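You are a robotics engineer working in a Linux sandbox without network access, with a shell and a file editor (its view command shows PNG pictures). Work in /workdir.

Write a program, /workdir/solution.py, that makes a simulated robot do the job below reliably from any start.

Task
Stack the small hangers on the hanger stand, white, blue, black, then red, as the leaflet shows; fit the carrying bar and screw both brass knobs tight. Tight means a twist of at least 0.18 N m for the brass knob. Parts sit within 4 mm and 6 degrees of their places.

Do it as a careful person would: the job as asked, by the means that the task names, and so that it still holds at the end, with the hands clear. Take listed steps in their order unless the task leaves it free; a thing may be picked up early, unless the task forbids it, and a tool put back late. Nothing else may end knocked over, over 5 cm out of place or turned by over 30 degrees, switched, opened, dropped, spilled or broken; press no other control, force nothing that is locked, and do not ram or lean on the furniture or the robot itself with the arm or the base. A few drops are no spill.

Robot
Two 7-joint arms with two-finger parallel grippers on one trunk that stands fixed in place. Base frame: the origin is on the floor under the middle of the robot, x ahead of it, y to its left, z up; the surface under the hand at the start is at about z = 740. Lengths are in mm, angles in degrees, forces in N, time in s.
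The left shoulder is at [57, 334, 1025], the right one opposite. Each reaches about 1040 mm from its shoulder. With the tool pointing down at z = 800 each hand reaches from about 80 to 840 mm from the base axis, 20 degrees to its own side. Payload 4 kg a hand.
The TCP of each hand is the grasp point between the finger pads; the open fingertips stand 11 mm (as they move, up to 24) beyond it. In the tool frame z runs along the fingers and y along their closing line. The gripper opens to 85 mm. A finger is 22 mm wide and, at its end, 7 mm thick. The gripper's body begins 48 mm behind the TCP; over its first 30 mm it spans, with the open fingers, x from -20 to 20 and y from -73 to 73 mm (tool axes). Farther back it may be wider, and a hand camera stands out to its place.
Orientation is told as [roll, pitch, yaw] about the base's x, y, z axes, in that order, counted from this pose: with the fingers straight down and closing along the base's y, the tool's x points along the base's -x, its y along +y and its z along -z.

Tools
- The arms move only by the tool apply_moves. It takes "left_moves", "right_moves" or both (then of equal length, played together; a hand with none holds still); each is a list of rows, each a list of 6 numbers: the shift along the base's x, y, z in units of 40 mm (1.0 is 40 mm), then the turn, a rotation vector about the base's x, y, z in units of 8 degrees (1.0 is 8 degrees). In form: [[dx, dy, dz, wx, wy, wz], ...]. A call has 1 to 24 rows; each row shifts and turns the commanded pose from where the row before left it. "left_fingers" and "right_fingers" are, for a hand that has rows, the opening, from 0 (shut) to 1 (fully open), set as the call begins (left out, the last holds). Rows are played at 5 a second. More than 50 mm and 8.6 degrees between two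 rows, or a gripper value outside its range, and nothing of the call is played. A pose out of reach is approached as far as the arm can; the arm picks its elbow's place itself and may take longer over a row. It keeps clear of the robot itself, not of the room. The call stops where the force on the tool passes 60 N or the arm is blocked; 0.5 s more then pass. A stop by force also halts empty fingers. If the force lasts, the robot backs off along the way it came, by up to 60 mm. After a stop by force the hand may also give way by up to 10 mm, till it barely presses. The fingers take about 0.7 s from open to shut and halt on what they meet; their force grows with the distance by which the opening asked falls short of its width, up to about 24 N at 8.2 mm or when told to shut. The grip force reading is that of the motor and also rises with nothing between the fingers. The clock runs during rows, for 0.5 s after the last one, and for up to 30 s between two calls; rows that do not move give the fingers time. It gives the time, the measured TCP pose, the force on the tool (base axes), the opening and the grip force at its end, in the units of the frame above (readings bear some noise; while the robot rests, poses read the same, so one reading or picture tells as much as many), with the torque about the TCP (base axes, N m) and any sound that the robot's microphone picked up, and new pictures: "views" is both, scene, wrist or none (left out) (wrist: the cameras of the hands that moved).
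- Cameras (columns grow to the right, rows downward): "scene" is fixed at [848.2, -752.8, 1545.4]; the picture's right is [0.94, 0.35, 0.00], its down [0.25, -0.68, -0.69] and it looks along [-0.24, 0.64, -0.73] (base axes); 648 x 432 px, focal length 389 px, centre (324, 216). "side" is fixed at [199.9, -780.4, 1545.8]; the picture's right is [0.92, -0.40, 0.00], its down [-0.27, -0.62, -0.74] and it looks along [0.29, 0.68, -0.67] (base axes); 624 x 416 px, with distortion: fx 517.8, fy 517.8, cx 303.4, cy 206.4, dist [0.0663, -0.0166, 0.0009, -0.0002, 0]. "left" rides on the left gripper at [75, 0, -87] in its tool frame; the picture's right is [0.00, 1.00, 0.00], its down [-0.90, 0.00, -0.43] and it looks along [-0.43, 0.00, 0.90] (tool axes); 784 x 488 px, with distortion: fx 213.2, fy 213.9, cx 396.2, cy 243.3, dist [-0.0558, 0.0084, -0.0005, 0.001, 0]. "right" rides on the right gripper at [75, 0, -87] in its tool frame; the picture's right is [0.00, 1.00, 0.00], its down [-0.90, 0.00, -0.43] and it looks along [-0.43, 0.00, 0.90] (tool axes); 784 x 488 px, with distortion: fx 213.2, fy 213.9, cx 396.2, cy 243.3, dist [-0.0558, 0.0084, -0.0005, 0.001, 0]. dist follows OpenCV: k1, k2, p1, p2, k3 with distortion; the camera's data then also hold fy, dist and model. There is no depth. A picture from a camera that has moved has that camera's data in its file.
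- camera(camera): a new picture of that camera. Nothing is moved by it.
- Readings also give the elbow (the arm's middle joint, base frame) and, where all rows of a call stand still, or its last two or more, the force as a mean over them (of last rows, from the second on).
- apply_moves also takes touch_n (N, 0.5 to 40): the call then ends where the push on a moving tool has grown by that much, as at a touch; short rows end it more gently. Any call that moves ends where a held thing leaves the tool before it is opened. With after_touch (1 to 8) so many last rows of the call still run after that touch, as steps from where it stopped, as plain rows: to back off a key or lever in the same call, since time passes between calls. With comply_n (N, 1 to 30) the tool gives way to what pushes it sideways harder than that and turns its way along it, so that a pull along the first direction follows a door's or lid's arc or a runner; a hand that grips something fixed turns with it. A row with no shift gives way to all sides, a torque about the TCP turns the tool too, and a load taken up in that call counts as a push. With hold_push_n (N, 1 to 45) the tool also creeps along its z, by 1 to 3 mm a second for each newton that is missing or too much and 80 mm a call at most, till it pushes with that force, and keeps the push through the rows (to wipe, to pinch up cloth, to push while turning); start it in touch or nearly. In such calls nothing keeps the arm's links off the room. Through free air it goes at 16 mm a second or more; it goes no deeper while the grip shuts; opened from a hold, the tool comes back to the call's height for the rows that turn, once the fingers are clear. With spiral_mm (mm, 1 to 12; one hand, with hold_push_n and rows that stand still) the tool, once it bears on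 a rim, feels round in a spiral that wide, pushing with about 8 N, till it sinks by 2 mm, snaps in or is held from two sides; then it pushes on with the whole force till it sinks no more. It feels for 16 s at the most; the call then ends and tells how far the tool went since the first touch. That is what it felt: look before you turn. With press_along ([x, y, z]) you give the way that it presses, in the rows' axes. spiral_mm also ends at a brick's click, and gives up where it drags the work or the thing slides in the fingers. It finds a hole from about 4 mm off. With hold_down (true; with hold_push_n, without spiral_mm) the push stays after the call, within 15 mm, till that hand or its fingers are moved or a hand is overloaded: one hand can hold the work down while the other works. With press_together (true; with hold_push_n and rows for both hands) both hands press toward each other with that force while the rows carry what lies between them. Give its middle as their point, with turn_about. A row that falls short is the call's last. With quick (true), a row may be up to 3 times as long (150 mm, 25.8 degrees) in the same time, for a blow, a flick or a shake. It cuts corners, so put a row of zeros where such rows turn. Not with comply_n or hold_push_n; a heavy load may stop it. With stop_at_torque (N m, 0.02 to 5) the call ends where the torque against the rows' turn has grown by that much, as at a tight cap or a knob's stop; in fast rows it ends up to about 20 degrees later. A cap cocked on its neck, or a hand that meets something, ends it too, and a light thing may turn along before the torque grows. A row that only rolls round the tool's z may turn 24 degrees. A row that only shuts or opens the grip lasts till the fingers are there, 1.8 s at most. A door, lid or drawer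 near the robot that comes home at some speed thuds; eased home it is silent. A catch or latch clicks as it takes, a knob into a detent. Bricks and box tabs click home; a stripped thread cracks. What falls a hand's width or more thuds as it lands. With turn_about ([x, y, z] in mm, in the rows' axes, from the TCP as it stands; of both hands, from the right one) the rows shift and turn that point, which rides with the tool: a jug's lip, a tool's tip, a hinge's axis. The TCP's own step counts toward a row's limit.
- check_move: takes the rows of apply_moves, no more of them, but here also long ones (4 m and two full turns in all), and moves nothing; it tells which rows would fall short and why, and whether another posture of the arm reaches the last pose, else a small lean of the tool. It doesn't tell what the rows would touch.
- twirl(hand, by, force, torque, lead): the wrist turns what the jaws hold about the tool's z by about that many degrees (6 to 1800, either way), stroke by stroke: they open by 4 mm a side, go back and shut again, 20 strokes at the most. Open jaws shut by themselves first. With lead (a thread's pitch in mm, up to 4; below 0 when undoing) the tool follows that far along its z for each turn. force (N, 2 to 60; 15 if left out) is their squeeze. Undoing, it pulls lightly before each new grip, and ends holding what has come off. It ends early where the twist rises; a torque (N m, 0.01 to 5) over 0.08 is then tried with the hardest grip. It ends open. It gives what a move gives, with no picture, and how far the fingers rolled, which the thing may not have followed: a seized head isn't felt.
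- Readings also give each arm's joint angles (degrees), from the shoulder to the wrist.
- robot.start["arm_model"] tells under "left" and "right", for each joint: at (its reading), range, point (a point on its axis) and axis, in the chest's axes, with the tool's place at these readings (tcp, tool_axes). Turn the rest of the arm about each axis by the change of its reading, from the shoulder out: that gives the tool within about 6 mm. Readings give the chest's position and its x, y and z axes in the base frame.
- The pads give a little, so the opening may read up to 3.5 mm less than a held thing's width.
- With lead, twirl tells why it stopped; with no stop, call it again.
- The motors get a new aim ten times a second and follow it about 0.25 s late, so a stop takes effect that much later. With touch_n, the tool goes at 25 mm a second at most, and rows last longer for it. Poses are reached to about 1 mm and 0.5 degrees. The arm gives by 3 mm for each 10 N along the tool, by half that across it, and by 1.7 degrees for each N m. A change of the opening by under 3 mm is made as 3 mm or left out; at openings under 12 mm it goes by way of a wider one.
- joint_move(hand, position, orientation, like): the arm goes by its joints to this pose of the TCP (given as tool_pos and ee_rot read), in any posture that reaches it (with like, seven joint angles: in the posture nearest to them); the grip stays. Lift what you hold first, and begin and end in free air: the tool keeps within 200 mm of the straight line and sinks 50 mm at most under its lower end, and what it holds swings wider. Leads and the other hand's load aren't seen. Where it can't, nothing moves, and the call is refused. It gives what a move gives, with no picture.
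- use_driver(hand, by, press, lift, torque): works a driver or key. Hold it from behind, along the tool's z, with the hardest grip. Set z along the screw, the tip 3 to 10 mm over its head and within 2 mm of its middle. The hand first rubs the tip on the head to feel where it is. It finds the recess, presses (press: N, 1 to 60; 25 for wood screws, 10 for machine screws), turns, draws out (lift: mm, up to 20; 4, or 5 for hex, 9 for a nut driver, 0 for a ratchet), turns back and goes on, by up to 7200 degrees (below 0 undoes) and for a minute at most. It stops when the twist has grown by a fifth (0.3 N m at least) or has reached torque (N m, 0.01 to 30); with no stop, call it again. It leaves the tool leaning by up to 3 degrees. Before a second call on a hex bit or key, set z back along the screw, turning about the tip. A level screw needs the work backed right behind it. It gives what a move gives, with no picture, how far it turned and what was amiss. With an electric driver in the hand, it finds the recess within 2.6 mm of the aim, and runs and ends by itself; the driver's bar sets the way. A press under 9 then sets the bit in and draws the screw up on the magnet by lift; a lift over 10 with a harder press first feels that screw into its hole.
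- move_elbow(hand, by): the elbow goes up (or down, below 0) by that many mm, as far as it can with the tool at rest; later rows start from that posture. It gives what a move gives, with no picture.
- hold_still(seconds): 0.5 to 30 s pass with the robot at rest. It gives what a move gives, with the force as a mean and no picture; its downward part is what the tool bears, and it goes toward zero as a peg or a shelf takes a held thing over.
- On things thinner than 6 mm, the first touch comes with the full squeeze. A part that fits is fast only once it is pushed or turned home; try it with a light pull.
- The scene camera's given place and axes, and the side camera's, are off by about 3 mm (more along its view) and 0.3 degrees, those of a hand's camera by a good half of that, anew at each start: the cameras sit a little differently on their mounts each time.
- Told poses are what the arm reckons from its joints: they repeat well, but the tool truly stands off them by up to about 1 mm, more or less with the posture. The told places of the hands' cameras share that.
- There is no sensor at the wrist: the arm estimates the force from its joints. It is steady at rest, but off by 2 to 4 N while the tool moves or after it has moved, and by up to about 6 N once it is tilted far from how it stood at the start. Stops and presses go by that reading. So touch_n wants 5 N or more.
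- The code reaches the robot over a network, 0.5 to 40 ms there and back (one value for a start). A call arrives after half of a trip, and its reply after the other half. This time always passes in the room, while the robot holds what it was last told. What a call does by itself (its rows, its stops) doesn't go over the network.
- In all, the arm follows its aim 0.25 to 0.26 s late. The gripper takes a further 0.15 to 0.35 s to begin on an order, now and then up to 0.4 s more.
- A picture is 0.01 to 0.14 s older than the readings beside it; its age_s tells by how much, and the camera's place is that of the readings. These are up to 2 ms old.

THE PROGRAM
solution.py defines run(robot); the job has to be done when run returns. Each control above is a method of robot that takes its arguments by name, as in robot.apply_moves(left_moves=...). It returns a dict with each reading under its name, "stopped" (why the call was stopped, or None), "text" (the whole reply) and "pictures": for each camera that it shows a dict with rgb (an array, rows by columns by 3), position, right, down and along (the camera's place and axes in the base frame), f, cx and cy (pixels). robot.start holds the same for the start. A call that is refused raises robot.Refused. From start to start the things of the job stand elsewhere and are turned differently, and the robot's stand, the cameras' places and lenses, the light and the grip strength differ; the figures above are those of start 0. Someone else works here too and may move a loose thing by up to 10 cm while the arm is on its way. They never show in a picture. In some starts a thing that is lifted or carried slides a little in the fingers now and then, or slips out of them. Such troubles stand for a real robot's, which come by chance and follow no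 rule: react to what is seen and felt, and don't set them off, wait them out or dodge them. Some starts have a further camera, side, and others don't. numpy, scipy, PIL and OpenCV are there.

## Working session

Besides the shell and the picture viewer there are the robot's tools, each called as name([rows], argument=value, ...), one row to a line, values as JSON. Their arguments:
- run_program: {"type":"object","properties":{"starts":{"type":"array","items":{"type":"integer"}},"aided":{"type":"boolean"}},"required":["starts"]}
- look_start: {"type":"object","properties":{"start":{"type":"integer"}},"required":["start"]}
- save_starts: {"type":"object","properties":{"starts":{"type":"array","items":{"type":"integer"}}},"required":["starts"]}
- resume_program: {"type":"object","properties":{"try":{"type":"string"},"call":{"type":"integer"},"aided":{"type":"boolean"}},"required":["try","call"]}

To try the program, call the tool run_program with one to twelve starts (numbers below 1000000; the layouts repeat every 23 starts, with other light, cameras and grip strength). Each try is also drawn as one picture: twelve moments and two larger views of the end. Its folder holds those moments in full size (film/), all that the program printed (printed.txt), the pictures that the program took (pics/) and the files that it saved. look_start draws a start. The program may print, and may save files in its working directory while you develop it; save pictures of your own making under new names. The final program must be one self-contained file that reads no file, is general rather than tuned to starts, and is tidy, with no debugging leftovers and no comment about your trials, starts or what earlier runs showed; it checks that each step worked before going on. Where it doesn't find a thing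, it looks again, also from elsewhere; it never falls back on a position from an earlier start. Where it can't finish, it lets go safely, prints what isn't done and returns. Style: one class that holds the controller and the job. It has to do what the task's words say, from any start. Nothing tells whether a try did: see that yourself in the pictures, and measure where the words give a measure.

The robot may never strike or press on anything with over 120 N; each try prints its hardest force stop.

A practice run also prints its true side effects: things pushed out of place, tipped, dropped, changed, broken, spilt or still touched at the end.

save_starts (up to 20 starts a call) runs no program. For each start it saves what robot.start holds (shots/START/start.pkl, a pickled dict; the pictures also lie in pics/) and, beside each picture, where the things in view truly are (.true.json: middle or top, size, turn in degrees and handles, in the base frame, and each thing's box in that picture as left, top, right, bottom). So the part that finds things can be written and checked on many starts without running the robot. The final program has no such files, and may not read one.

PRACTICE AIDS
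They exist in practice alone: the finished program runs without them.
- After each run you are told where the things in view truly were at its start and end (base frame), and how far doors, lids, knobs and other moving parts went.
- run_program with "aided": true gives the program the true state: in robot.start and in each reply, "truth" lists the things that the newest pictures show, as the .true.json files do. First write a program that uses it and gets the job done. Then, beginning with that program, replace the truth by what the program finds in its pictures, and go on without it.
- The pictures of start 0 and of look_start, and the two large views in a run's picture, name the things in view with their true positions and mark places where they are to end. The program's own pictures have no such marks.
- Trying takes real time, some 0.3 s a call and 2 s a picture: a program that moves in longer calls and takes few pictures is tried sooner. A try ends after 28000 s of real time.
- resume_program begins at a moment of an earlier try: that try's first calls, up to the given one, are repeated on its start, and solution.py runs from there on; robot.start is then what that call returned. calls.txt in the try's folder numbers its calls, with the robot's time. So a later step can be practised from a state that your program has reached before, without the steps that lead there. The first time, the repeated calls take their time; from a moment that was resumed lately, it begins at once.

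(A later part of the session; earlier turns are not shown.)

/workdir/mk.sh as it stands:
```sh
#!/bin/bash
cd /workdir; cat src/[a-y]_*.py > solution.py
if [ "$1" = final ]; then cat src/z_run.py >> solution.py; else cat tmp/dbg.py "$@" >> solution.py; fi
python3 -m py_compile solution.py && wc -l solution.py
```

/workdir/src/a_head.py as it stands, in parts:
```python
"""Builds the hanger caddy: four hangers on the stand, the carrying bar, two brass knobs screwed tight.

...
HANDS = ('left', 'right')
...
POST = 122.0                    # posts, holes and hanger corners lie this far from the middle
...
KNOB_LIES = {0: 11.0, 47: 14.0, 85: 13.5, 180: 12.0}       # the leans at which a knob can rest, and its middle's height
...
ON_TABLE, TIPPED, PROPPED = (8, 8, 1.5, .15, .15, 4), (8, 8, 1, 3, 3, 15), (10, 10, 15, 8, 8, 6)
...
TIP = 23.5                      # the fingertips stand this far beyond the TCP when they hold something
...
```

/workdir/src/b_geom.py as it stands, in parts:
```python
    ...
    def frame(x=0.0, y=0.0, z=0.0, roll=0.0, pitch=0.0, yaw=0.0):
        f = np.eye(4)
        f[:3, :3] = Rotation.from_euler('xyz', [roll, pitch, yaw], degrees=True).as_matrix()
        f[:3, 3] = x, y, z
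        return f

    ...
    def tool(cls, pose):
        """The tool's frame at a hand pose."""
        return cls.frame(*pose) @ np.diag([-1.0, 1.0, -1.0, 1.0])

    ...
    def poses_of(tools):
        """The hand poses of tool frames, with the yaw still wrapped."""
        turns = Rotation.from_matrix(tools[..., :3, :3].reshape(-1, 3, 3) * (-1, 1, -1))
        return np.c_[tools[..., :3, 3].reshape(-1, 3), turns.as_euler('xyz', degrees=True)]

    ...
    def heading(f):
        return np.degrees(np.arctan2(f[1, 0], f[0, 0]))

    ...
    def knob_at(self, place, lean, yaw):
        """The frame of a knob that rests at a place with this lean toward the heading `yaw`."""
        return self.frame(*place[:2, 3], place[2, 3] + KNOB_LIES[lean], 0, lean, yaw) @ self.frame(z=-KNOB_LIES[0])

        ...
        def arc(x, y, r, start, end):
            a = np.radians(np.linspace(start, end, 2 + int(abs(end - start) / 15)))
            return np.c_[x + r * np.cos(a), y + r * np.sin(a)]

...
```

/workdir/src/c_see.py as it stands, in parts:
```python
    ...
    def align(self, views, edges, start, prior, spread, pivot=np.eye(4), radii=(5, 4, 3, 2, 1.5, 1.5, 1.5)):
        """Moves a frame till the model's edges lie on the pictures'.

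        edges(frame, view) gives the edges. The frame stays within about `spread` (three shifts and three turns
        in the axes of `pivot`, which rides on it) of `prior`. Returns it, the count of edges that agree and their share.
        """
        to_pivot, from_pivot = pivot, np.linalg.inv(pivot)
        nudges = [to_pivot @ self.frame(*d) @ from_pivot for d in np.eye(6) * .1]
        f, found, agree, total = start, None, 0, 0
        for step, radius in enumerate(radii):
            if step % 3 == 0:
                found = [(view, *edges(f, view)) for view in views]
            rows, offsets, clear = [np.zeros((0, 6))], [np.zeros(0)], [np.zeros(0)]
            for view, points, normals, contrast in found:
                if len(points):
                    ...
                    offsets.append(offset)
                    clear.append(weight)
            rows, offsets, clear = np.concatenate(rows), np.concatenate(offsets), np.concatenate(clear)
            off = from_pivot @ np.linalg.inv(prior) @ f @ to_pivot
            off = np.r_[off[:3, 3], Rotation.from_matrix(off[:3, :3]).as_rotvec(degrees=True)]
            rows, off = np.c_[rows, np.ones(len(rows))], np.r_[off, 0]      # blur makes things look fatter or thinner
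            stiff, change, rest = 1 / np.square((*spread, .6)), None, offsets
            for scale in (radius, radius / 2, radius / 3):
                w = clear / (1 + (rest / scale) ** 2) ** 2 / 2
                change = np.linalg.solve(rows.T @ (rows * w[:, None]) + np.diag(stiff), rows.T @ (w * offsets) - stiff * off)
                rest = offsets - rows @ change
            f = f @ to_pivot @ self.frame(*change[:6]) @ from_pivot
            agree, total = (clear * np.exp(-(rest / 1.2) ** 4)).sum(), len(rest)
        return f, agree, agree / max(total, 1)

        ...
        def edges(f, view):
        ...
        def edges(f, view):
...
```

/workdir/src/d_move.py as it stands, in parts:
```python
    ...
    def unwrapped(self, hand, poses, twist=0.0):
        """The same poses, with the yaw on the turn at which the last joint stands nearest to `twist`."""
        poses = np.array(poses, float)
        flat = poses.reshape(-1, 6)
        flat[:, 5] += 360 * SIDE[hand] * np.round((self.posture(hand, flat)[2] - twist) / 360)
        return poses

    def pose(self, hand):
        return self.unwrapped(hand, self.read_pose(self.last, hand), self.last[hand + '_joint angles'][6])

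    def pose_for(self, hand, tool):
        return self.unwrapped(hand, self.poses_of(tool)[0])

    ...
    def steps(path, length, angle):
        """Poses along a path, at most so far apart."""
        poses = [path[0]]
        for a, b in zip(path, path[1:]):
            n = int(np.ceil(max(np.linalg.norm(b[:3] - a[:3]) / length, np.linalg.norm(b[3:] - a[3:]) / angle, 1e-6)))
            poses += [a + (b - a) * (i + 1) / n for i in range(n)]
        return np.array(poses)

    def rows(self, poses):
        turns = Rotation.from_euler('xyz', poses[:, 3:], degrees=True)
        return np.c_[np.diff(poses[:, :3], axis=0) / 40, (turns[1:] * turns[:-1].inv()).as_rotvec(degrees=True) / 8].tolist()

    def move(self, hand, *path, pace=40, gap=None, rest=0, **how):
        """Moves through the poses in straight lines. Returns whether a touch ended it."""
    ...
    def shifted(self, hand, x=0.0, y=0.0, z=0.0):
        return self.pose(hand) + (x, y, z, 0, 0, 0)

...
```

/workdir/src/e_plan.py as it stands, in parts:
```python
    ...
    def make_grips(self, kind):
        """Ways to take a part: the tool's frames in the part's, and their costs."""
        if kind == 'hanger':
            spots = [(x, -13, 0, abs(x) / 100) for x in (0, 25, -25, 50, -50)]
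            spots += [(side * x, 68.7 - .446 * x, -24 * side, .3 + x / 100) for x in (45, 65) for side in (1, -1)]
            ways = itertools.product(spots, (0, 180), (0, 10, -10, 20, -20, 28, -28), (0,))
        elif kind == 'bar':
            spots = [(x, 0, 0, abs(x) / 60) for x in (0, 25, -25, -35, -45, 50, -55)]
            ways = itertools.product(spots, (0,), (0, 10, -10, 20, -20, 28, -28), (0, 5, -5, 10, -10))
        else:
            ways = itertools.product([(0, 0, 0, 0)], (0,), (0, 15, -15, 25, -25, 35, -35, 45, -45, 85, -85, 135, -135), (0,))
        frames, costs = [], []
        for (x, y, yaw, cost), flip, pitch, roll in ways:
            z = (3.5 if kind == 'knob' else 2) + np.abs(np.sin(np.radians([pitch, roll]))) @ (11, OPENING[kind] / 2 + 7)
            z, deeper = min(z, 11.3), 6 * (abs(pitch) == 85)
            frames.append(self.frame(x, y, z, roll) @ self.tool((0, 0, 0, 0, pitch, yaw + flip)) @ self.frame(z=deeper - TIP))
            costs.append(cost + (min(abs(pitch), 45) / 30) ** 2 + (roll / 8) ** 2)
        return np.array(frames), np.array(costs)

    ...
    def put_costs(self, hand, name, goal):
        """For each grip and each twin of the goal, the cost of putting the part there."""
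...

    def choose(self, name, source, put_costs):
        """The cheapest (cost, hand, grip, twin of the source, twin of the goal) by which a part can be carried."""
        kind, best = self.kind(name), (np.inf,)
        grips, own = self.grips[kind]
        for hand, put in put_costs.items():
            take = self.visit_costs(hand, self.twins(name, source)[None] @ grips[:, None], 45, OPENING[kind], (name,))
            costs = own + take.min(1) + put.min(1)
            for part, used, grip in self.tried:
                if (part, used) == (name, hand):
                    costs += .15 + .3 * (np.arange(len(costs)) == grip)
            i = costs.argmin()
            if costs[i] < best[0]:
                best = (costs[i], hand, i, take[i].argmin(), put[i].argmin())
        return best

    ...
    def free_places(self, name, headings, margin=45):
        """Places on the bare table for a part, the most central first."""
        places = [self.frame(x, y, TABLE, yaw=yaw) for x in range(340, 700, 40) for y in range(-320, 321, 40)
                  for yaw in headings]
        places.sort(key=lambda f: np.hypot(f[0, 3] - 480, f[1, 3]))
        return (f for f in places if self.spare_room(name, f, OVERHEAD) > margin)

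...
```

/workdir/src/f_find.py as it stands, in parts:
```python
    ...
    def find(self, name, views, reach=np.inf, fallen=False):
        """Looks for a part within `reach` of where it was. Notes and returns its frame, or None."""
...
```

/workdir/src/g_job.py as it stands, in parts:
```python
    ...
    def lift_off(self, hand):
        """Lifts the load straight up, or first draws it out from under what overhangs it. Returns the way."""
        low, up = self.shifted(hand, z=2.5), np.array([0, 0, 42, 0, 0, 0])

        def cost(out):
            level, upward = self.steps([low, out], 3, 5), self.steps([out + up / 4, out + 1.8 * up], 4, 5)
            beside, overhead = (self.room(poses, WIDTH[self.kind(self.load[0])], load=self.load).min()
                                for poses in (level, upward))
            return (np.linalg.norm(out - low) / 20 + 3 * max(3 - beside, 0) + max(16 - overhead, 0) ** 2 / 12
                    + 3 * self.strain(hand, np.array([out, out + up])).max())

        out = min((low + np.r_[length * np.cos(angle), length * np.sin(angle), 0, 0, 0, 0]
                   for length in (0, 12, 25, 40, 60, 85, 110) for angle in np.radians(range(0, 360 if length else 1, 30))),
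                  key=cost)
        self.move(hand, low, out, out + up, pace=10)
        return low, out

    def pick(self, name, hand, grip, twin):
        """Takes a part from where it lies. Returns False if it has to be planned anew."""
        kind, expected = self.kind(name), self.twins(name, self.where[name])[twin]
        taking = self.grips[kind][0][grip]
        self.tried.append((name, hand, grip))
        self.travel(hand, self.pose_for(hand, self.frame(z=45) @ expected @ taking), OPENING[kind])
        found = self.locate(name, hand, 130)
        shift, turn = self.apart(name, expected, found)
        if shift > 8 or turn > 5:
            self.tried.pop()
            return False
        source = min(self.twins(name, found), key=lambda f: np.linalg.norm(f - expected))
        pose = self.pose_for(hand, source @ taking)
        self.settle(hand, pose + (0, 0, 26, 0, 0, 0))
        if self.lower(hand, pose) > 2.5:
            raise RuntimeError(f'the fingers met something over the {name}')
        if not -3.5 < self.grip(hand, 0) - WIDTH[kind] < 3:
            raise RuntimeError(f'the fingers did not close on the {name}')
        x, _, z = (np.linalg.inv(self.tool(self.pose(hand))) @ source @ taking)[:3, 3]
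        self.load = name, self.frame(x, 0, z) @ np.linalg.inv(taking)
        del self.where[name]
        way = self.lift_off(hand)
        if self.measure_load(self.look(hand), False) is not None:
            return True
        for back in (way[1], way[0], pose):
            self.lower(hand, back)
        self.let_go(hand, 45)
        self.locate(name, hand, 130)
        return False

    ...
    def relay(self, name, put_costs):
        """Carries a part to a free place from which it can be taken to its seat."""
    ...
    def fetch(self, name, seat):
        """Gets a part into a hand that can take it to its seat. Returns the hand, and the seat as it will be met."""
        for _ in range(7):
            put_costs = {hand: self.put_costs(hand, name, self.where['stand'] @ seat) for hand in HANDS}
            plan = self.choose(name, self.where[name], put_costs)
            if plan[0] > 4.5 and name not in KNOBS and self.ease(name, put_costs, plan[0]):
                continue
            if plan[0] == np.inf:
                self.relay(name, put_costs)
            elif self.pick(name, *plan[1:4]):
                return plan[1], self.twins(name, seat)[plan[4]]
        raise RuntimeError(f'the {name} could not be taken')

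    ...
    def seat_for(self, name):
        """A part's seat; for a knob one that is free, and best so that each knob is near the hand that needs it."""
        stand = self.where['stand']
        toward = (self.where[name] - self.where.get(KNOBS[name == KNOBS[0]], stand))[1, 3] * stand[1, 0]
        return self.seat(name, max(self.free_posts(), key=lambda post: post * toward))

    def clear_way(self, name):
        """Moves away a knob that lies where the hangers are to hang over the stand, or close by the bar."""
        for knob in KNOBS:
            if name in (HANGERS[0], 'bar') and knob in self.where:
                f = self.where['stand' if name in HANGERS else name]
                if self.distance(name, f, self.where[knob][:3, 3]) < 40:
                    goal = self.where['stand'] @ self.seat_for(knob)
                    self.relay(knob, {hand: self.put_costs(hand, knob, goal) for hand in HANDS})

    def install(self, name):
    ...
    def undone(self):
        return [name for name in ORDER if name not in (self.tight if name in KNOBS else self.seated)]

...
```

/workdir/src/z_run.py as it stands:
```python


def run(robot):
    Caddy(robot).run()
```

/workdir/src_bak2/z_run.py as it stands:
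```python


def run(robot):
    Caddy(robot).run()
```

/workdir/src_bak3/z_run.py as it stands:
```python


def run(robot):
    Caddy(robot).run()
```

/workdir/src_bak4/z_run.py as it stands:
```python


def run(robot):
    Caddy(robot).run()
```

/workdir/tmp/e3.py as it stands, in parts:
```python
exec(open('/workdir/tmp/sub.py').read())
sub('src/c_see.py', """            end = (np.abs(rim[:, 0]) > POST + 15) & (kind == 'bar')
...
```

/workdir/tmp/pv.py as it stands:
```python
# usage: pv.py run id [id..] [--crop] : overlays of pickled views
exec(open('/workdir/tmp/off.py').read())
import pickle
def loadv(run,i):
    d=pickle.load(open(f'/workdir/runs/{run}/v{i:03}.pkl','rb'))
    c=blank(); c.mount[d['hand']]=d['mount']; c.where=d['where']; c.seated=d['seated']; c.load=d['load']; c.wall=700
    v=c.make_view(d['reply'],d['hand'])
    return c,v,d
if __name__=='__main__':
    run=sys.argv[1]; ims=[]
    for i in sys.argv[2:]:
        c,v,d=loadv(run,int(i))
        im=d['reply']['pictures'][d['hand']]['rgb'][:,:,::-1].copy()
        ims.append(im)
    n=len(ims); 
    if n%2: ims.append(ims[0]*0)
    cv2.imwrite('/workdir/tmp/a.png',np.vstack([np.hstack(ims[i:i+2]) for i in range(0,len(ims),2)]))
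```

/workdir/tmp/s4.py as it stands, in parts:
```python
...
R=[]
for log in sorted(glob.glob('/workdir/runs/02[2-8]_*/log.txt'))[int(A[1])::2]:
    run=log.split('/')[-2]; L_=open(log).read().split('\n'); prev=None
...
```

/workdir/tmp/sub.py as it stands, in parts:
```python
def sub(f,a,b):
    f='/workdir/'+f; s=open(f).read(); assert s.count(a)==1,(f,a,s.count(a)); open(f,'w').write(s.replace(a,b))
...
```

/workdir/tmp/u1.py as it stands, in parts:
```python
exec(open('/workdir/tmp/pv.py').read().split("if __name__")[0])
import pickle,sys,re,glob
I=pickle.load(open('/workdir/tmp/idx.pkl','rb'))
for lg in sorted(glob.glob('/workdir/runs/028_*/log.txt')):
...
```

```bash
cd /workdir; ls runs | awk -F_ '{print $1}' | uniq -c | tr '\n' ' '; cat > tmp/u2.py <<'EOF'
exec(open('/workdir/tmp/pv.py').read().split("if __name__")[0])
import pickle,sys,re,glob,os
I=pickle.load(open('/workdir/tmp/idx.pkl','rb'))
part=int(sys.argv[1])
for k,lg in enumerate(sorted(glob.glob('/workdir/runs/02[2-8]_*/log.txt'))):
    if k%2!=part: continue
    run=lg.split('/')[-2]; done=set()
    for l in open(lg):
        m=re.search(r'fit find bar \[([\d, ]+)\] (\[.*?\]) d (\[.*?\]) (n\d+ sh\S+)(.*)',l)
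        if not m or m[1] in done: continue
        ids=[int(x) for x in m[1].split(',')]; done.add(m[1])
        if (run,ids[-1]) not in I or len(done)>2: continue
        L_=[loadv(run,i) for i in ids]; c,v,d=L_[-1]; c.wall=d.get('wall',700)
        V=[x[1] for x in L_]
        if len(ids)>1:
            nxt=[kk for kk in I if kk[0]==run and kk[1]>ids[-1]]
            if not nxt: continue
            w=I[min(nxt)]['where']; c.where={n:w[n] for n in('stand','leaflet') if n in w}; c.seated={}
            if 'stand' not in c.where: continue
        res=[]
        fit0=c.fit
        def fit(*a,**k):
            r=fit0(*a,**k); res.append(r); return r
        c.fit=fit
        f=c.find('bar',V,130 if len(ids)==1 else np.inf)
        T=[t for x in L_ for t in (x[2]['reply'].get('truth') or []) if t['name']=='carrying bar']
        if f is None: print(run,ids,'NONE',m[4]); continue
        if T: ref=c.frame(*T[-1]['centre'][:2],740,yaw=T[-1]['yaw']); tag='T'
        else: p=np.float64(m[2][1:-1].split()); ref=c.frame(*p); tag='o'
        e=np.linalg.inv(ref)@f
        print(run[:3],run[9:],ids[-1],len(ids),tag,f"{e[0,3]:5.1f} {e[1,3]:5.1f} {(c.heading(e)+90)%180-90:4.1f}",' '.join(f"n{n:.0f}/{s:.2f}" for _,n,s in res),'| old',m[4],m[5][:26],flush=True)
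EOF
(python3 tmp/u2.py 0 > tmp/o1.txt 2>&1 & python3 tmp/u2.py 1 > tmp/o2.txt 2>&1; wait); cat tmp/o1.txt tmp/o2.txt | sort | cut -c1-130
```

```text
      1 003       1 004       1 005       1 006       1 007       1 008       1 009       1 010       1 011      23 012      11 013       1 014       4 015       1 016       4 017       1 018       1 019       1 020       6 021       1 022       1 023       6 024      12 025       6 026       8 027      12 028 024 10 33 1 T  -0.6   0.1  0.0 n148/0.87 | old n100 sh0.69  err [ 0.2  0.6 -0.6] -0.0
024 10 8 4 T   0.5  -0.6  0.1 n494/0.97 | old n341 sh0.98  err [-0.6 -0.4 -1.8] 0.0 
024 12 8 4 T   0.3   2.7 -0.5 n284/0.60 | old n221 sh0.68  err [ 2.2 -0.2 -0.9] -1.0
024 15 35 1 T   0.2  -0.2 -0.6 n164/0.84 n164/0.85 | old n107 sh0.65  err [-0.2  0.1 -0.2] -0.6
024 15 8 4 T   1.6  -1.0 -0.4 n404/0.98 | old n282 sh0.99  err [-0.2 -2.1 -0.2] -0.5
024 17 30 4 T  -0.6  -0.9 -0.0 n380/0.96 | old n257 sh0.97  err [-0.7  0.9 -0.9] -0.1
024 17 8 4 T  -0.7  -0.6 -0.2 n372/0.96 | old n265 sh0.98  err [-0.5  0.7 -0.4] -0.1
024 21 33 1 T  -0.1  -0.9  0.6 n114/0.87 | old n83 sh0.94  err [-0.7  0.3 -0.5] 0.6 
024 21 8 4 T   0.2  -2.5  0.6 n409/0.83 | old n277 sh0.82  err [-2.1  0.6 -0.1] 0.6 
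024 8 33 1 T  -2.4   0.4 -0.4 n208/0.86 n208/0.86 | old n122 sh0.74  err [1.8 2.3 0.4] -0.5 ti
024 8 8 4 T   0.4  -1.3 -0.2 n311/0.62 | old n214 sh0.61  err [-1.7 -0.6 -1.8] -0.2
025 1 31 4 T  -2.1   0.1  0.1 n562/0.89 | old n388 sh0.89  err [-0.   2.2 -1.1] -0.0
025 1 8 4 T  -2.1  -0.1  0.2 n590/0.92 | old n418 sh0.94  err [-0.   2.2 -0.7] 0.2 
025 11 34 1 T  -0.1   1.0 -0.6 n153/0.89 | old n104 sh0.71  err [ 1.1 -0.  -0.5] -0.7
025 11 8 4 T   0.8  -0.4 -0.3 n662/0.99 | old n456 sh0.99  err [-0.4 -0.8 -1.7] -0.3
025 12 39 1 T   0.2   1.1 -0.7 n257/0.91 | old n163 sh0.88  err [ 1.3  0.2 -0.3] -0.7
025 12 8 4 T  -0.2   2.3 -1.0 n383/0.62 | old n271 sh0.64  err [ 2.   0.2 -0.9] -1.2
025 13 26 4 T  -0.4   1.9 -0.5 n555/0.96 | old n387 sh0.98  err [ 1.5 -0.4 -3.3] -0.5
025 13 8 4 T  -0.5   2.2 -0.5 n546/0.95 | old n385 sh0.97  err [ 1.6 -0.6 -3.1] -0.5
025 14 33 1 T  -2.3  -0.1  0.1 n164/0.97 n168/0.97 | old n127 sh0.75  err [0.5 5.7 1.2] 0.3 til
025 14 8 4 T  -0.5   1.1 -0.0 n575/0.96 | old n398 sh0.97  err [ 1.3  0.6 -0.7] -0.1
025 15 38 1 T   0.3  -0.7 -0.6 n154/0.80 n154/0.80 | old n102 sh0.61  err [-0.7  0.  -0.1] -0.6
025 15 8 4 T   1.4  -0.8 -0.5 n574/0.99 | old n398 sh0.99  err [-0.2 -1.7  0. ] -0.5
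025 16 33 1 T   0.1   0.2 -0.5 n182/0.92 n45/0.45 | old n124 sh0.71  err [ 0.3 -0.  -0.7] -0.6
025 16 8 4 T  -0.6   0.1 -0.4 n610/0.96 | old n421 sh0.96  err [ 0.1  1.  -2.1] -0.4
025 17 33 1 T   0.0   0.5 -0.3 n236/0.86 | old n161 sh0.86  err [ 0.4  0.1 -0.4] -0.3
025 17 8 4 T  -0.4  -0.5 -0.2 n538/0.96 | old n378 sh0.98  err [-0.4  0.5 -0.6] -0.2
025 18 26 4 T  -0.1   1.3  0.4 n555/0.89 | old n366 sh0.98  err [1.6 0.3 0.6] 0.4 til
025 18 8 4 T  -0.3   1.5  0.3 n610/0.99 | old n420 sh0.99  err [1.6 0.6 0. ] 0.3 til
025 19 33 1 T   1.8  -1.3 -0.1 n172/0.96 n90/0.51 | old n105 sh0.53  err [  1.7 -10.8   1.5] 0
025 19 8 4 T   1.4  -0.8  0.0 n602/0.89 | old n420 sh0.90  err [-0.4 -1.5 -0.1] 0.0 
025 4 14 4 T   1.0  -0.9 -0.2 n612/0.95 | old n425 sh0.95  err [-1.  -0.9 -2. ] -0.2
025 4 8 4 T   0.9  -1.4 -0.1 n561/0.87 | old n397 sh0.89  err [-1.4 -0.8 -1.5] -0.0
025 6 33 1 T   0.9  -0.5  0.1 n163/0.91 n163/0.91 | old n74 sh0.60  err [-0.1 -0.7  0.2] 0.0 
025 6 8 4 T   0.9  -0.5  0.4 n599/0.98 | old n415 sh0.99  err [-0.5 -0.9 -1. ] 0.4 
026 0 14 4 T  -0.7   1.2 -0.6 n654/0.98 | old n463 sh0.97  err [ 1.3  0.7 -2.2] -0.6
026 0 8 4 T  -0.5   0.3 -0.6 n636/0.94 | old n454 sh0.95  err [ 0.2  0.5 -1.5] -0.6
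026 11 13 4 T   0.8  -0.1 -0.4 n656/0.98 | old n466 sh0.98  err [-0.1 -0.8 -2.3] -0.3
026 11 8 4 T   1.0  -0.6 -0.3 n660/0.98 | old n465 sh0.98  err [-0.6 -1.  -1.8] -0.2
026 2 14 4 T   0.2  -0.3  0.1 n609/0.96 | old n434 sh0.97  err [-0.3 -0.2 -2.1] 0.1 
026 2 8 4 T   0.6  -0.3  0.1 n593/0.94 | old n432 sh0.96  err [-0.3 -0.6 -2.3] 0.0 
026 20 14 4 T   0.8   0.4 -0.1 n662/0.94 | old n485 sh0.96  err [0.1 0.  0.2] -0.1 ti
026 20 8 4 T   1.0   0.2 -0.1 n661/0.94 | old n485 sh0.96  err [-0.1 -0.1  0.2] -0.1
026 22 14 4 T   0.8   1.3 -0.2 n644/0.96 | old n457 sh0.96  err [ 1.2 -1.2 -0.1] -0.1
026 22 8 4 T   0.8   1.8 -0.2 n640/0.96 | old n458 sh0.97  err [ 1.6 -1.3 -0.7] -0.2
026 3 14 4 T   0.3   0.6  0.2 n488/0.89 | old n360 sh0.93  err [ 0.7 -0.4 -1.9] 0.2 
026 3 8 4 T   0.7   0.4  0.3 n522/0.96 | old n379 sh0.98  err [ 0.5 -0.8 -2.2] 0.3 
027 1 14 4 T  -1.6  -0.1  0.4 n606/0.95 | old n432 sh0.97  err [ 0.   1.6 -1.2] 0.4 
027 1 8 4 T  -2.1   0.1  0.2 n593/0.92 | old n428 sh0.94  err [ 0.2  2.1 -0.9] 0.2 
027 12 22 4 T   0.2   2.7 -0.5 n381/0.60 | old n275 sh0.61  err [ 2.8 -0.1 -0.9] -0.5
027 12 8 4 T   0.1   1.9 -1.2 n392/0.63 | old n287 sh0.64  err [ 1.9 -0.2 -1.2] -1.2
027 13 14 4 T  -1.1   2.4 -0.5 n541/0.94 | old n396 sh0.97  err [ 1.7 -0.3 -3.1] -0.6
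027 13 8 4 T  -0.4   2.3 -0.5 n554/0.96 | old n396 sh0.97  err [ 1.6 -0.5 -2.7] -0.5
027 17 15 4 T  -0.5  -0.7 -0.1 n535/0.95 | old n379 sh0.96  err [-0.6  0.4 -0.6] -0.1
027 17 8 4 T  -0.3  -0.8 -0.1 n544/0.97 | old n386 sh0.98  err [-0.7  0.3 -0.7] -0.2
027 20 14 4 T   0.3   0.5 -0.3 n680/0.95 | old n492 sh0.96  err [ 0.2  0.3 -0.1] -0.3
027 20 8 4 T   0.1  -0.1 -0.2 n685/0.96 | old n496 sh0.97  err [-0.  -0.1  0. ] -0.2
027 4 14 4 T   0.9  -1.8  0.0 n544/0.84 | old n386 sh0.84  err [-1.8 -0.7 -1.4] 0.0 
027 4 8 4 T   1.2  -1.3  0.0 n530/0.82 | old n382 sh0.83  err [-1.2 -1.1 -1.4] 0.0 
027 6 14 4 T   0.9  -0.8  0.4 n602/0.99 | old n426 sh0.99  err [-0.7 -0.9 -1.1] 0.4 
027 6 8 4 T   0.7  -0.3  0.4 n596/0.98 | old n419 sh0.99  err [-0.3 -0.7 -1.1] 0.4 
027 8 15 4 T   0.8  -2.6 -0.1 n345/0.59 | old n245 sh0.59  err [-2.8 -0.6 -0.9] -0.1
027 8 8 4 T   1.0  -2.5 -0.1 n343/0.59 | old n246 sh0.59  err [-2.6 -1.1 -1. ] -0.2
028 23 29 4 o   0.1  -0.1 -0.0 n655/0.97 | old n469 sh0.98  
028 23 8 4 o  -0.1  -0.1 -0.0 n639/0.94 | old n454 sh0.94  
028 24 33 1 o   0.1  -0.2  0.0 n153/0.90 n153/0.90 | old n103 sh0.60  
028 24 8 4 o  -0.1  -0.1  0.0 n608/0.95 | old n433 sh0.96  
028 25 33 1 o  -0.3  -0.2 -0.1 n179/0.90 n177/0.90 | old n112 sh0.57  
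028 25 8 4 o  -0.1   0.1 -0.0 n538/0.84 | old n404 sh0.89  
028 26 37 1 o   7.8  -1.5 -0.3 n155/0.91 n155/0.91 | old n101 sh0.61  
028 26 8 4 o  -0.1  -0.1 -0.1 n539/0.98 | old n381 sh0.98  
028 27 34 1 o  -0.0  -0.2  0.2 n238/0.84 | old n190 sh0.88  
028 27 8 4 o  -0.1  -0.2 -0.0 n599/0.94 | old n433 sh0.95  
028 28 35 1 o  -0.2   0.0  0.1 n88/0.63 n88/0.63 | old n79 sh0.56  
028 28 8 4 o  -0.2   0.1  0.0 n633/0.93 | old n460 sh0.95  
028 29 33 1 o   0.0  -0.1 -0.0 n217/0.80 | old n153 sh0.81  
028 29 8 4 o  -0.1  -0.2 -0.1 n578/0.96 | old n412 sh0.96  
028 30 13 4 o   0.0  -0.2 -0.0 n489/0.90 | old n347 sh0.91  
028 30 8 4 o  -0.0  -0.3 -0.1 n483/0.88 | old n344 sh0.90  
028 31 13 4 o   0.0   0.0 -0.1 n562/0.96 | old n400 sh0.96  
028 31 8 4 o   0.1   0.1 -0.0 n567/0.97 | old n400 sh0.96  
028 32 13 4 o  -4.5   0.4 -0.0 n553/0.90 | old n393 sh0.90  
028 32 8 4 o  -0.2  -0.0  0.0 n569/0.92 | old n409 sh0.93  
028 33 33 1 o   0.0  -0.1  0.1 n148/0.88 | old n120 sh0.70  
028 33 8 4 o  -0.0  -0.3  0.0 n506/0.77 | old n361 sh0.77  
028 34 33 1 o   0.0  -0.0 -0.0 n148/0.92 | old n127 sh0.79  
028 34 8 4 o   0.1  -0.3 -0.1 n600/0.88 | old n423 sh0.88  
```

```bash
cd /workdir; ./mk.sh final; awk 'length>120{print FILENAME":"FNR": "length}' src/*.py; python3 - <<'EOF'
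import re
s=open('/workdir/solution.py').read()
for n in re.findall(r'\b[A-Z][A-Z_]{2,}\b',s.split('class Caddy')[0]):
    if len(re.findall(r'\b'+n+r'\b',s))<2: print('unused',n)
for n in re.findall(r'def (\w+)',s):
    if len(re.findall(r'\b'+n+r'\b',s))<2: print('unused def',n)
EOF
python3 -m pyflakes solution.py 2>&1 | head
```

```text
1413 solution.py
src/b_geom.py:67: 128
src/b_geom.py:93: 121
src/c_see.py:177: 126
src/c_see.py:206: 121
src/c_see.py:230: 125
src/d_move.py:77: 125
src/d_move.py:130: 127
src/e_plan.py:13: 125
src/e_plan.py:18: 126
src/e_plan.py:89: 127
src/e_plan.py:94: 121
src/f_find.py:54: 129
src/f_find.py:58: 121
src/f_find.py:108: 127
src/g_job.py:32: 123
src/g_job.py:176: 122
src/g_job.py:320: 124
src/g_job.py:322: 126
src/g_job.py:379: 122
src/g_job.py:424: 125
unused TCP
unused def __init__
python3.13: No module named pyflakes
```

```bash
cd /workdir; awk 'length>120{print FILENAME":"FNR": "$0}' src/*.py
```

```text
src/b_geom.py:67:                              [(-19.5, 103.6), (-15.4, 105.1)], arc(0, 114, 16, 200, -35), [(-4, 94.3), (-4, 78), (-19.7, 64.4)],
src/b_geom.py:93:             field = (cv2.distanceTransform(1 - solid, cv2.DIST_L2, 5) - cv2.distanceTransform(solid, cv2.DIST_L2, 5)) / 2
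src/c_see.py:177:                 part = part & (np.diff(np.cumsum(np.minimum(length * (1 + hole), 2)) // 2, prepend=0) > 0)  # evenly in pixels
src/c_see.py:206:         in the axes of `pivot`, which rides on it) of `prior`. Returns it, the count of edges that agree and their share.
src/c_see.py:230:                 change = np.linalg.solve(rows.T @ (rows * w[:, None]) + np.diag(stiff), rows.T @ (w * offsets) - stiff * off)
src/d_move.py:77:         return np.c_[np.diff(poses[:, :3], axis=0) / 40, (turns[1:] * turns[:-1].inv()).as_rotvec(degrees=True) / 8].tolist()
src/d_move.py:130:             return 'fall short' not in self.robot.check_move(**{hand + '_moves': self.rows(self.steps(path, 250, 60))})['text']
src/e_plan.py:13:             ways = itertools.product([(0, 0, 0, 0)], (0,), (0, 15, -15, 25, -25, 35, -35, 45, -45, 85, -85, 135, -135), (0,))
src/e_plan.py:18:             frames.append(self.frame(x, y, z, roll) @ self.tool((0, 0, 0, 0, pitch, yaw + flip)) @ self.frame(z=deeper - TIP))
src/e_plan.py:89:         own = np.array([(pitch / 40) ** 2 + np.abs(spot[0]) / 100 - f[:3, :3] @ spot @ shift / 2e4 for spot, pitch, _ in ways])
src/e_plan.py:94:                                                (name, *self.seated) if held and part else ()) for part in (0, .5, 1)) / 3
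src/f_find.py:54:                 starts = [self.knob_at(rough, lean, yaw) for lean in KNOB_LIES for yaw in range(0, 360 if lean % 180 else 1, 40)]
src/f_find.py:58:                 fits = [self.fit(name, rough @ pivot @ self.frame(0, 0, 0, *tilt) @ np.linalg.inv(pivot), views, PROPPED,
src/f_find.py:108:             f, _, share = self.fit(name, goal, views, (2, 2, 4, .1, .1, .1), [goal, self.frame(z=8) @ goal], tuple(self.where))
src/g_job.py:32:                    for length in (0, 12, 25, 40, 60, 85, 110) for angle in np.radians(range(0, 360 if length else 1, 30))),
src/g_job.py:176:         poses = self.unwrapped(hand, self.poses_of(np.array([above @ self.frame(-back) for back in (40, 30, 20, 10, 0)])))
src/g_job.py:320:             goals = [self.knob_at(place, lean, yaw) for place in itertools.islice(self.free_places(name, [0], 90), 0, 16, 4)
src/g_job.py:322:             plans = [self.choose(name, self.where[name], {h: self.put_costs(h, name, goal) for h in HANDS}) for goal in goals]
src/g_job.py:379:             self.move(hand, self.shifted(hand, z=np.clip(905 - self.pose(hand)[2], 0, 130 if self.load else 60)), pace=10)
src/g_job.py:424:         print('Not done: ' + ', '.join(self.undone()) if self.undone() else 'All parts are seated and both knobs are tight.')
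```

```bash
cd /workdir; cat > tmp/e1.py <<'EOF'
exec(open('/workdir/tmp/sub.py').read())
sub('src/b_geom.py', """                             [(-19.5, 103.6), (-15.4, 105.1)], arc(0, 114, 16, 200, -35), [(-4, 94.3), (-4, 78), (-19.7, 64.4)],
                             arc(-POST, 0, 17, 114, 270)],""", """                             [(-19.5, 103.6), (-15.4, 105.1)], arc(0, 114, 16, 200, -35),
                             [(-4, 94.3), (-4, 78), (-19.7, 64.4)], arc(-POST, 0, 17, 114, 270)],""")
sub('src/b_geom.py', """            field = (cv2.distanceTransform(1 - solid, cv2.DIST_L2, 5) - cv2.distanceTransform(solid, cv2.DIST_L2, 5)) / 2
            shapes[kind] = dict(rim=np.concatenate(rim), normals=np.concatenate(normals), field=field,
""", """            outer, inner = (cv2.distanceTransform(area, cv2.DIST_L2, 5) for area in (1 - solid, solid))
            shapes[kind] = dict(rim=np.concatenate(rim), normals=np.concatenate(normals), field=(outer - inner) / 2,
""")
sub('src/c_see.py', """                part = part & (np.diff(np.cumsum(np.minimum(length * (1 + hole), 2)) // 2, prepend=0) > 0)  # evenly in pixels
""", """                pixels = np.cumsum(np.minimum(length * (1 + hole), 2))
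                part = part & (np.diff(pixels // 2, prepend=0) > 0)
""")
sub('src/c_see.py', """        edges(frame, view) gives the edges. The frame stays within about `spread` (three shifts and three turns
        in the axes of `pivot`, which rides on it) of `prior`. Returns it, the count of edges that agree and their share.
""", """        edges(frame, view) gives the edges. The frame stays within about `spread` (three shifts and three turns
        in the axes of `pivot`, which rides on it) of `prior`. Returns the frame, the count of edges that agree
        and their share.
""")
sub('src/c_see.py', """                w = clear / (1 + (rest / scale) ** 2) ** 2 / 2
                change = np.linalg.solve(rows.T @ (rows * w[:, None]) + np.diag(stiff), rows.T @ (w * offsets) - stiff * off)
""", """                weighted = rows.T * clear / (1 + (rest / scale) ** 2) ** 2 / 2
                change = np.linalg.solve(weighted @ rows + np.diag(stiff), weighted @ offsets - stiff * off)
""")
sub('src/d_move.py', """        return np.c_[np.diff(poses[:, :3], axis=0) / 40, (turns[1:] * turns[:-1].inv()).as_rotvec(degrees=True) / 8].tolist()
""", """        turns = (turns[1:] * turns[:-1].inv()).as_rotvec(degrees=True)
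        return np.c_[np.diff(poses[:, :3], axis=0) / 40, turns / 8].tolist()
""")
sub('src/d_move.py', """            return 'fall short' not in self.robot.check_move(**{hand + '_moves': self.rows(self.steps(path, 250, 60))})['text']
""", """            rows = self.rows(self.steps(path, 250, 60))
            return 'fall short' not in self.robot.check_move(**{hand + '_moves': rows})['text']
""")
sub('src/e_plan.py', """            ways = itertools.product([(0, 0, 0, 0)], (0,), (0, 15, -15, 25, -25, 35, -35, 45, -45, 85, -85, 135, -135), (0,))
""", """            pitches = (0, 15, -15, 25, -25, 35, -35, 45, -45, 85, -85, 135, -135)
            ways = itertools.product([(0, 0, 0, 0)], (0,), pitches, (0,))
""")
sub('src/e_plan.py', """            z, deeper = min(z, 11.3), 6 * (abs(pitch) == 85)
            frames.append(self.frame(x, y, z, roll) @ self.tool((0, 0, 0, 0, pitch, yaw + flip)) @ self.frame(z=deeper - TIP))
""", """            tips = self.frame(x, y, min(z, 11.3), roll) @ self.tool((0, 0, 0, 0, pitch, yaw + flip))
            frames.append(tips @ self.frame(z=6 * (abs(pitch) == 85) - TIP))
""")
sub('src/e_plan.py', """        own = np.array([(pitch / 40) ** 2 + np.abs(spot[0]) / 100 - f[:3, :3] @ spot @ shift / 2e4 for spot, pitch, _ in ways])
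""", """        own = np.array([(pitch / 40) ** 2 + np.abs(spot[0]) / 100 - f[:3, :3] @ spot @ shift / 2e4
                        for spot, pitch, _ in ways])
""")
sub('src/e_plan.py', """                                               (name, *self.seated) if held and part else ()) for part in (0, .5, 1)) / 3
""", """                                               (name, *self.seated) if held and part else ())
                              for part in (0, .5, 1)) / 3
""")
sub('src/f_find.py', """                starts = [self.knob_at(rough, lean, yaw) for lean in KNOB_LIES for yaw in range(0, 360 if lean % 180 else 1, 40)]
""", """                starts = [self.knob_at(rough, lean, yaw) for lean in KNOB_LIES
                          for yaw in range(0, 360 if lean % 180 else 1, 40)]
""")
sub('src/f_find.py', """                fits = [self.fit(name, rough @ pivot @ self.frame(0, 0, 0, *tilt) @ np.linalg.inv(pivot), views, PROPPED,
                                 along=False, radii=(10, 8, 6, 5, 4, 3, 2, 1.5)) for tilt in tilts]
""", """                starts = [rough @ pivot @ self.frame(0, 0, 0, *tilt) @ np.linalg.inv(pivot) for tilt in tilts]
                fits = [self.fit(name, f, views, PROPPED, along=False, radii=(10, 8, 6, 5, 4, 3, 2, 1.5))
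                        for f in starts]
""")
sub('src/f_find.py', """            f, _, share = self.fit(name, goal, views, (2, 2, 4, .1, .1, .1), [goal, self.frame(z=8) @ goal], tuple(self.where))
""", """            starts = [goal, self.frame(z=8) @ goal]
            f, _, share = self.fit(name, goal, views, (2, 2, 4, .1, .1, .1), starts, tuple(self.where))
""")
sub('src/g_job.py', """        out = min((low + np.r_[length * np.cos(angle), length * np.sin(angle), 0, 0, 0, 0]
                   for length in (0, 12, 25, 40, 60, 85, 110) for angle in np.radians(range(0, 360 if length else 1, 30))),
                  key=cost)
""", """        ways = itertools.product((12, 25, 40, 60, 85, 110), np.radians(range(0, 360, 30)))
        out = min([low] + [low + np.r_[length * np.cos(a), length * np.sin(a), 0, 0, 0, 0] for length, a in ways], key=cost)
""".replace("        out = min([low] + [low + np.r_[length * np.cos(a), length * np.sin(a), 0, 0, 0, 0] for length, a in ways], key=cost)\n",
 "        out = min(low, *(low + np.r_[far * np.cos(a), far * np.sin(a), 0, 0, 0, 0] for far, a in ways), key=cost)\n"))
sub('src/g_job.py', """        poses = self.unwrapped(hand, self.poses_of(np.array([above @ self.frame(-back) for back in (40, 30, 20, 10, 0)])))
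""", """        poses = np.array([self.pose_for(hand, above @ self.frame(-back)) for back in (40, 30, 20, 10, 0)])
""")
sub('src/g_job.py', """            goals = [self.knob_at(place, lean, yaw) for place in itertools.islice(self.free_places(name, [0], 90), 0, 16, 4)
                     for lean, yaw in ((0, 0), (85, 90), (85, -90))]
            plans = [self.choose(name, self.where[name], {h: self.put_costs(h, name, goal) for h in HANDS}) for goal in goals]
""", """            places = itertools.islice(self.free_places(name, [0], 90), 0, 16, 4)
            goals = [self.knob_at(place, *way) for place in places for way in ((0, 0), (85, 90), (85, -90))]
            plans = [self.choose(name, self.where[name], self.both_hands(name, goal)) for goal in goals]
""")
sub('src/g_job.py', "{h: self.put_costs(h, name, goal) for h in HANDS})\n                if", "self.both_hands(name, goal))\n                if")
sub('src/g_job.py', "{hand: self.put_costs(hand, name, self.where['stand'] @ seat) for hand in HANDS}", "self.both_hands(name, self.where['stand'] @ seat)")
sub('src/g_job.py', """                    goal = self.where['stand'] @ self.seat_for(knob)
                    self.relay(knob, {hand: self.put_costs(hand, knob, goal) for hand in HANDS})
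""", """                    self.relay(knob, self.both_hands(knob, self.where['stand'] @ self.seat_for(knob)))
""")
sub('src/e_plan.py', """    def choose(self, name, source, put_costs):""", """    def both_hands(self, name, goal):
        return {hand: self.put_costs(hand, name, goal) for hand in HANDS}

    def choose(self, name, source, put_costs):""")
sub('src/g_job.py', """            self.move(hand, self.shifted(hand, z=np.clip(905 - self.pose(hand)[2], 0, 130 if self.load else 60)), pace=10)
""", """            rise = np.clip(905 - self.pose(hand)[2], 0, 130 if self.load else 60)
            self.move(hand, self.shifted(hand, z=rise), pace=10)
""")
sub('src/g_job.py', """        print('Not done: ' + ', '.join(self.undone()) if self.undone() else 'All parts are seated and both knobs are tight.')
""", """        left = ', '.join(self.undone())
        print(f'Not done: {left}.' if left else 'All parts are seated and both knobs are tight.')
""")
sub('src/g_job.py', """        way = self.lift_off(hand)
""", """        low, out = self.lift_off(hand)
""")
sub('src/g_job.py', "for back in (way[1], way[0], pose):", "for back in (out, low, pose):")
EOF
python3 tmp/e1.py && ./mk.sh; awk 'length>120{print FILENAME":"FNR": "$0}' src/*.py
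```

```text
1492 solution.py
```

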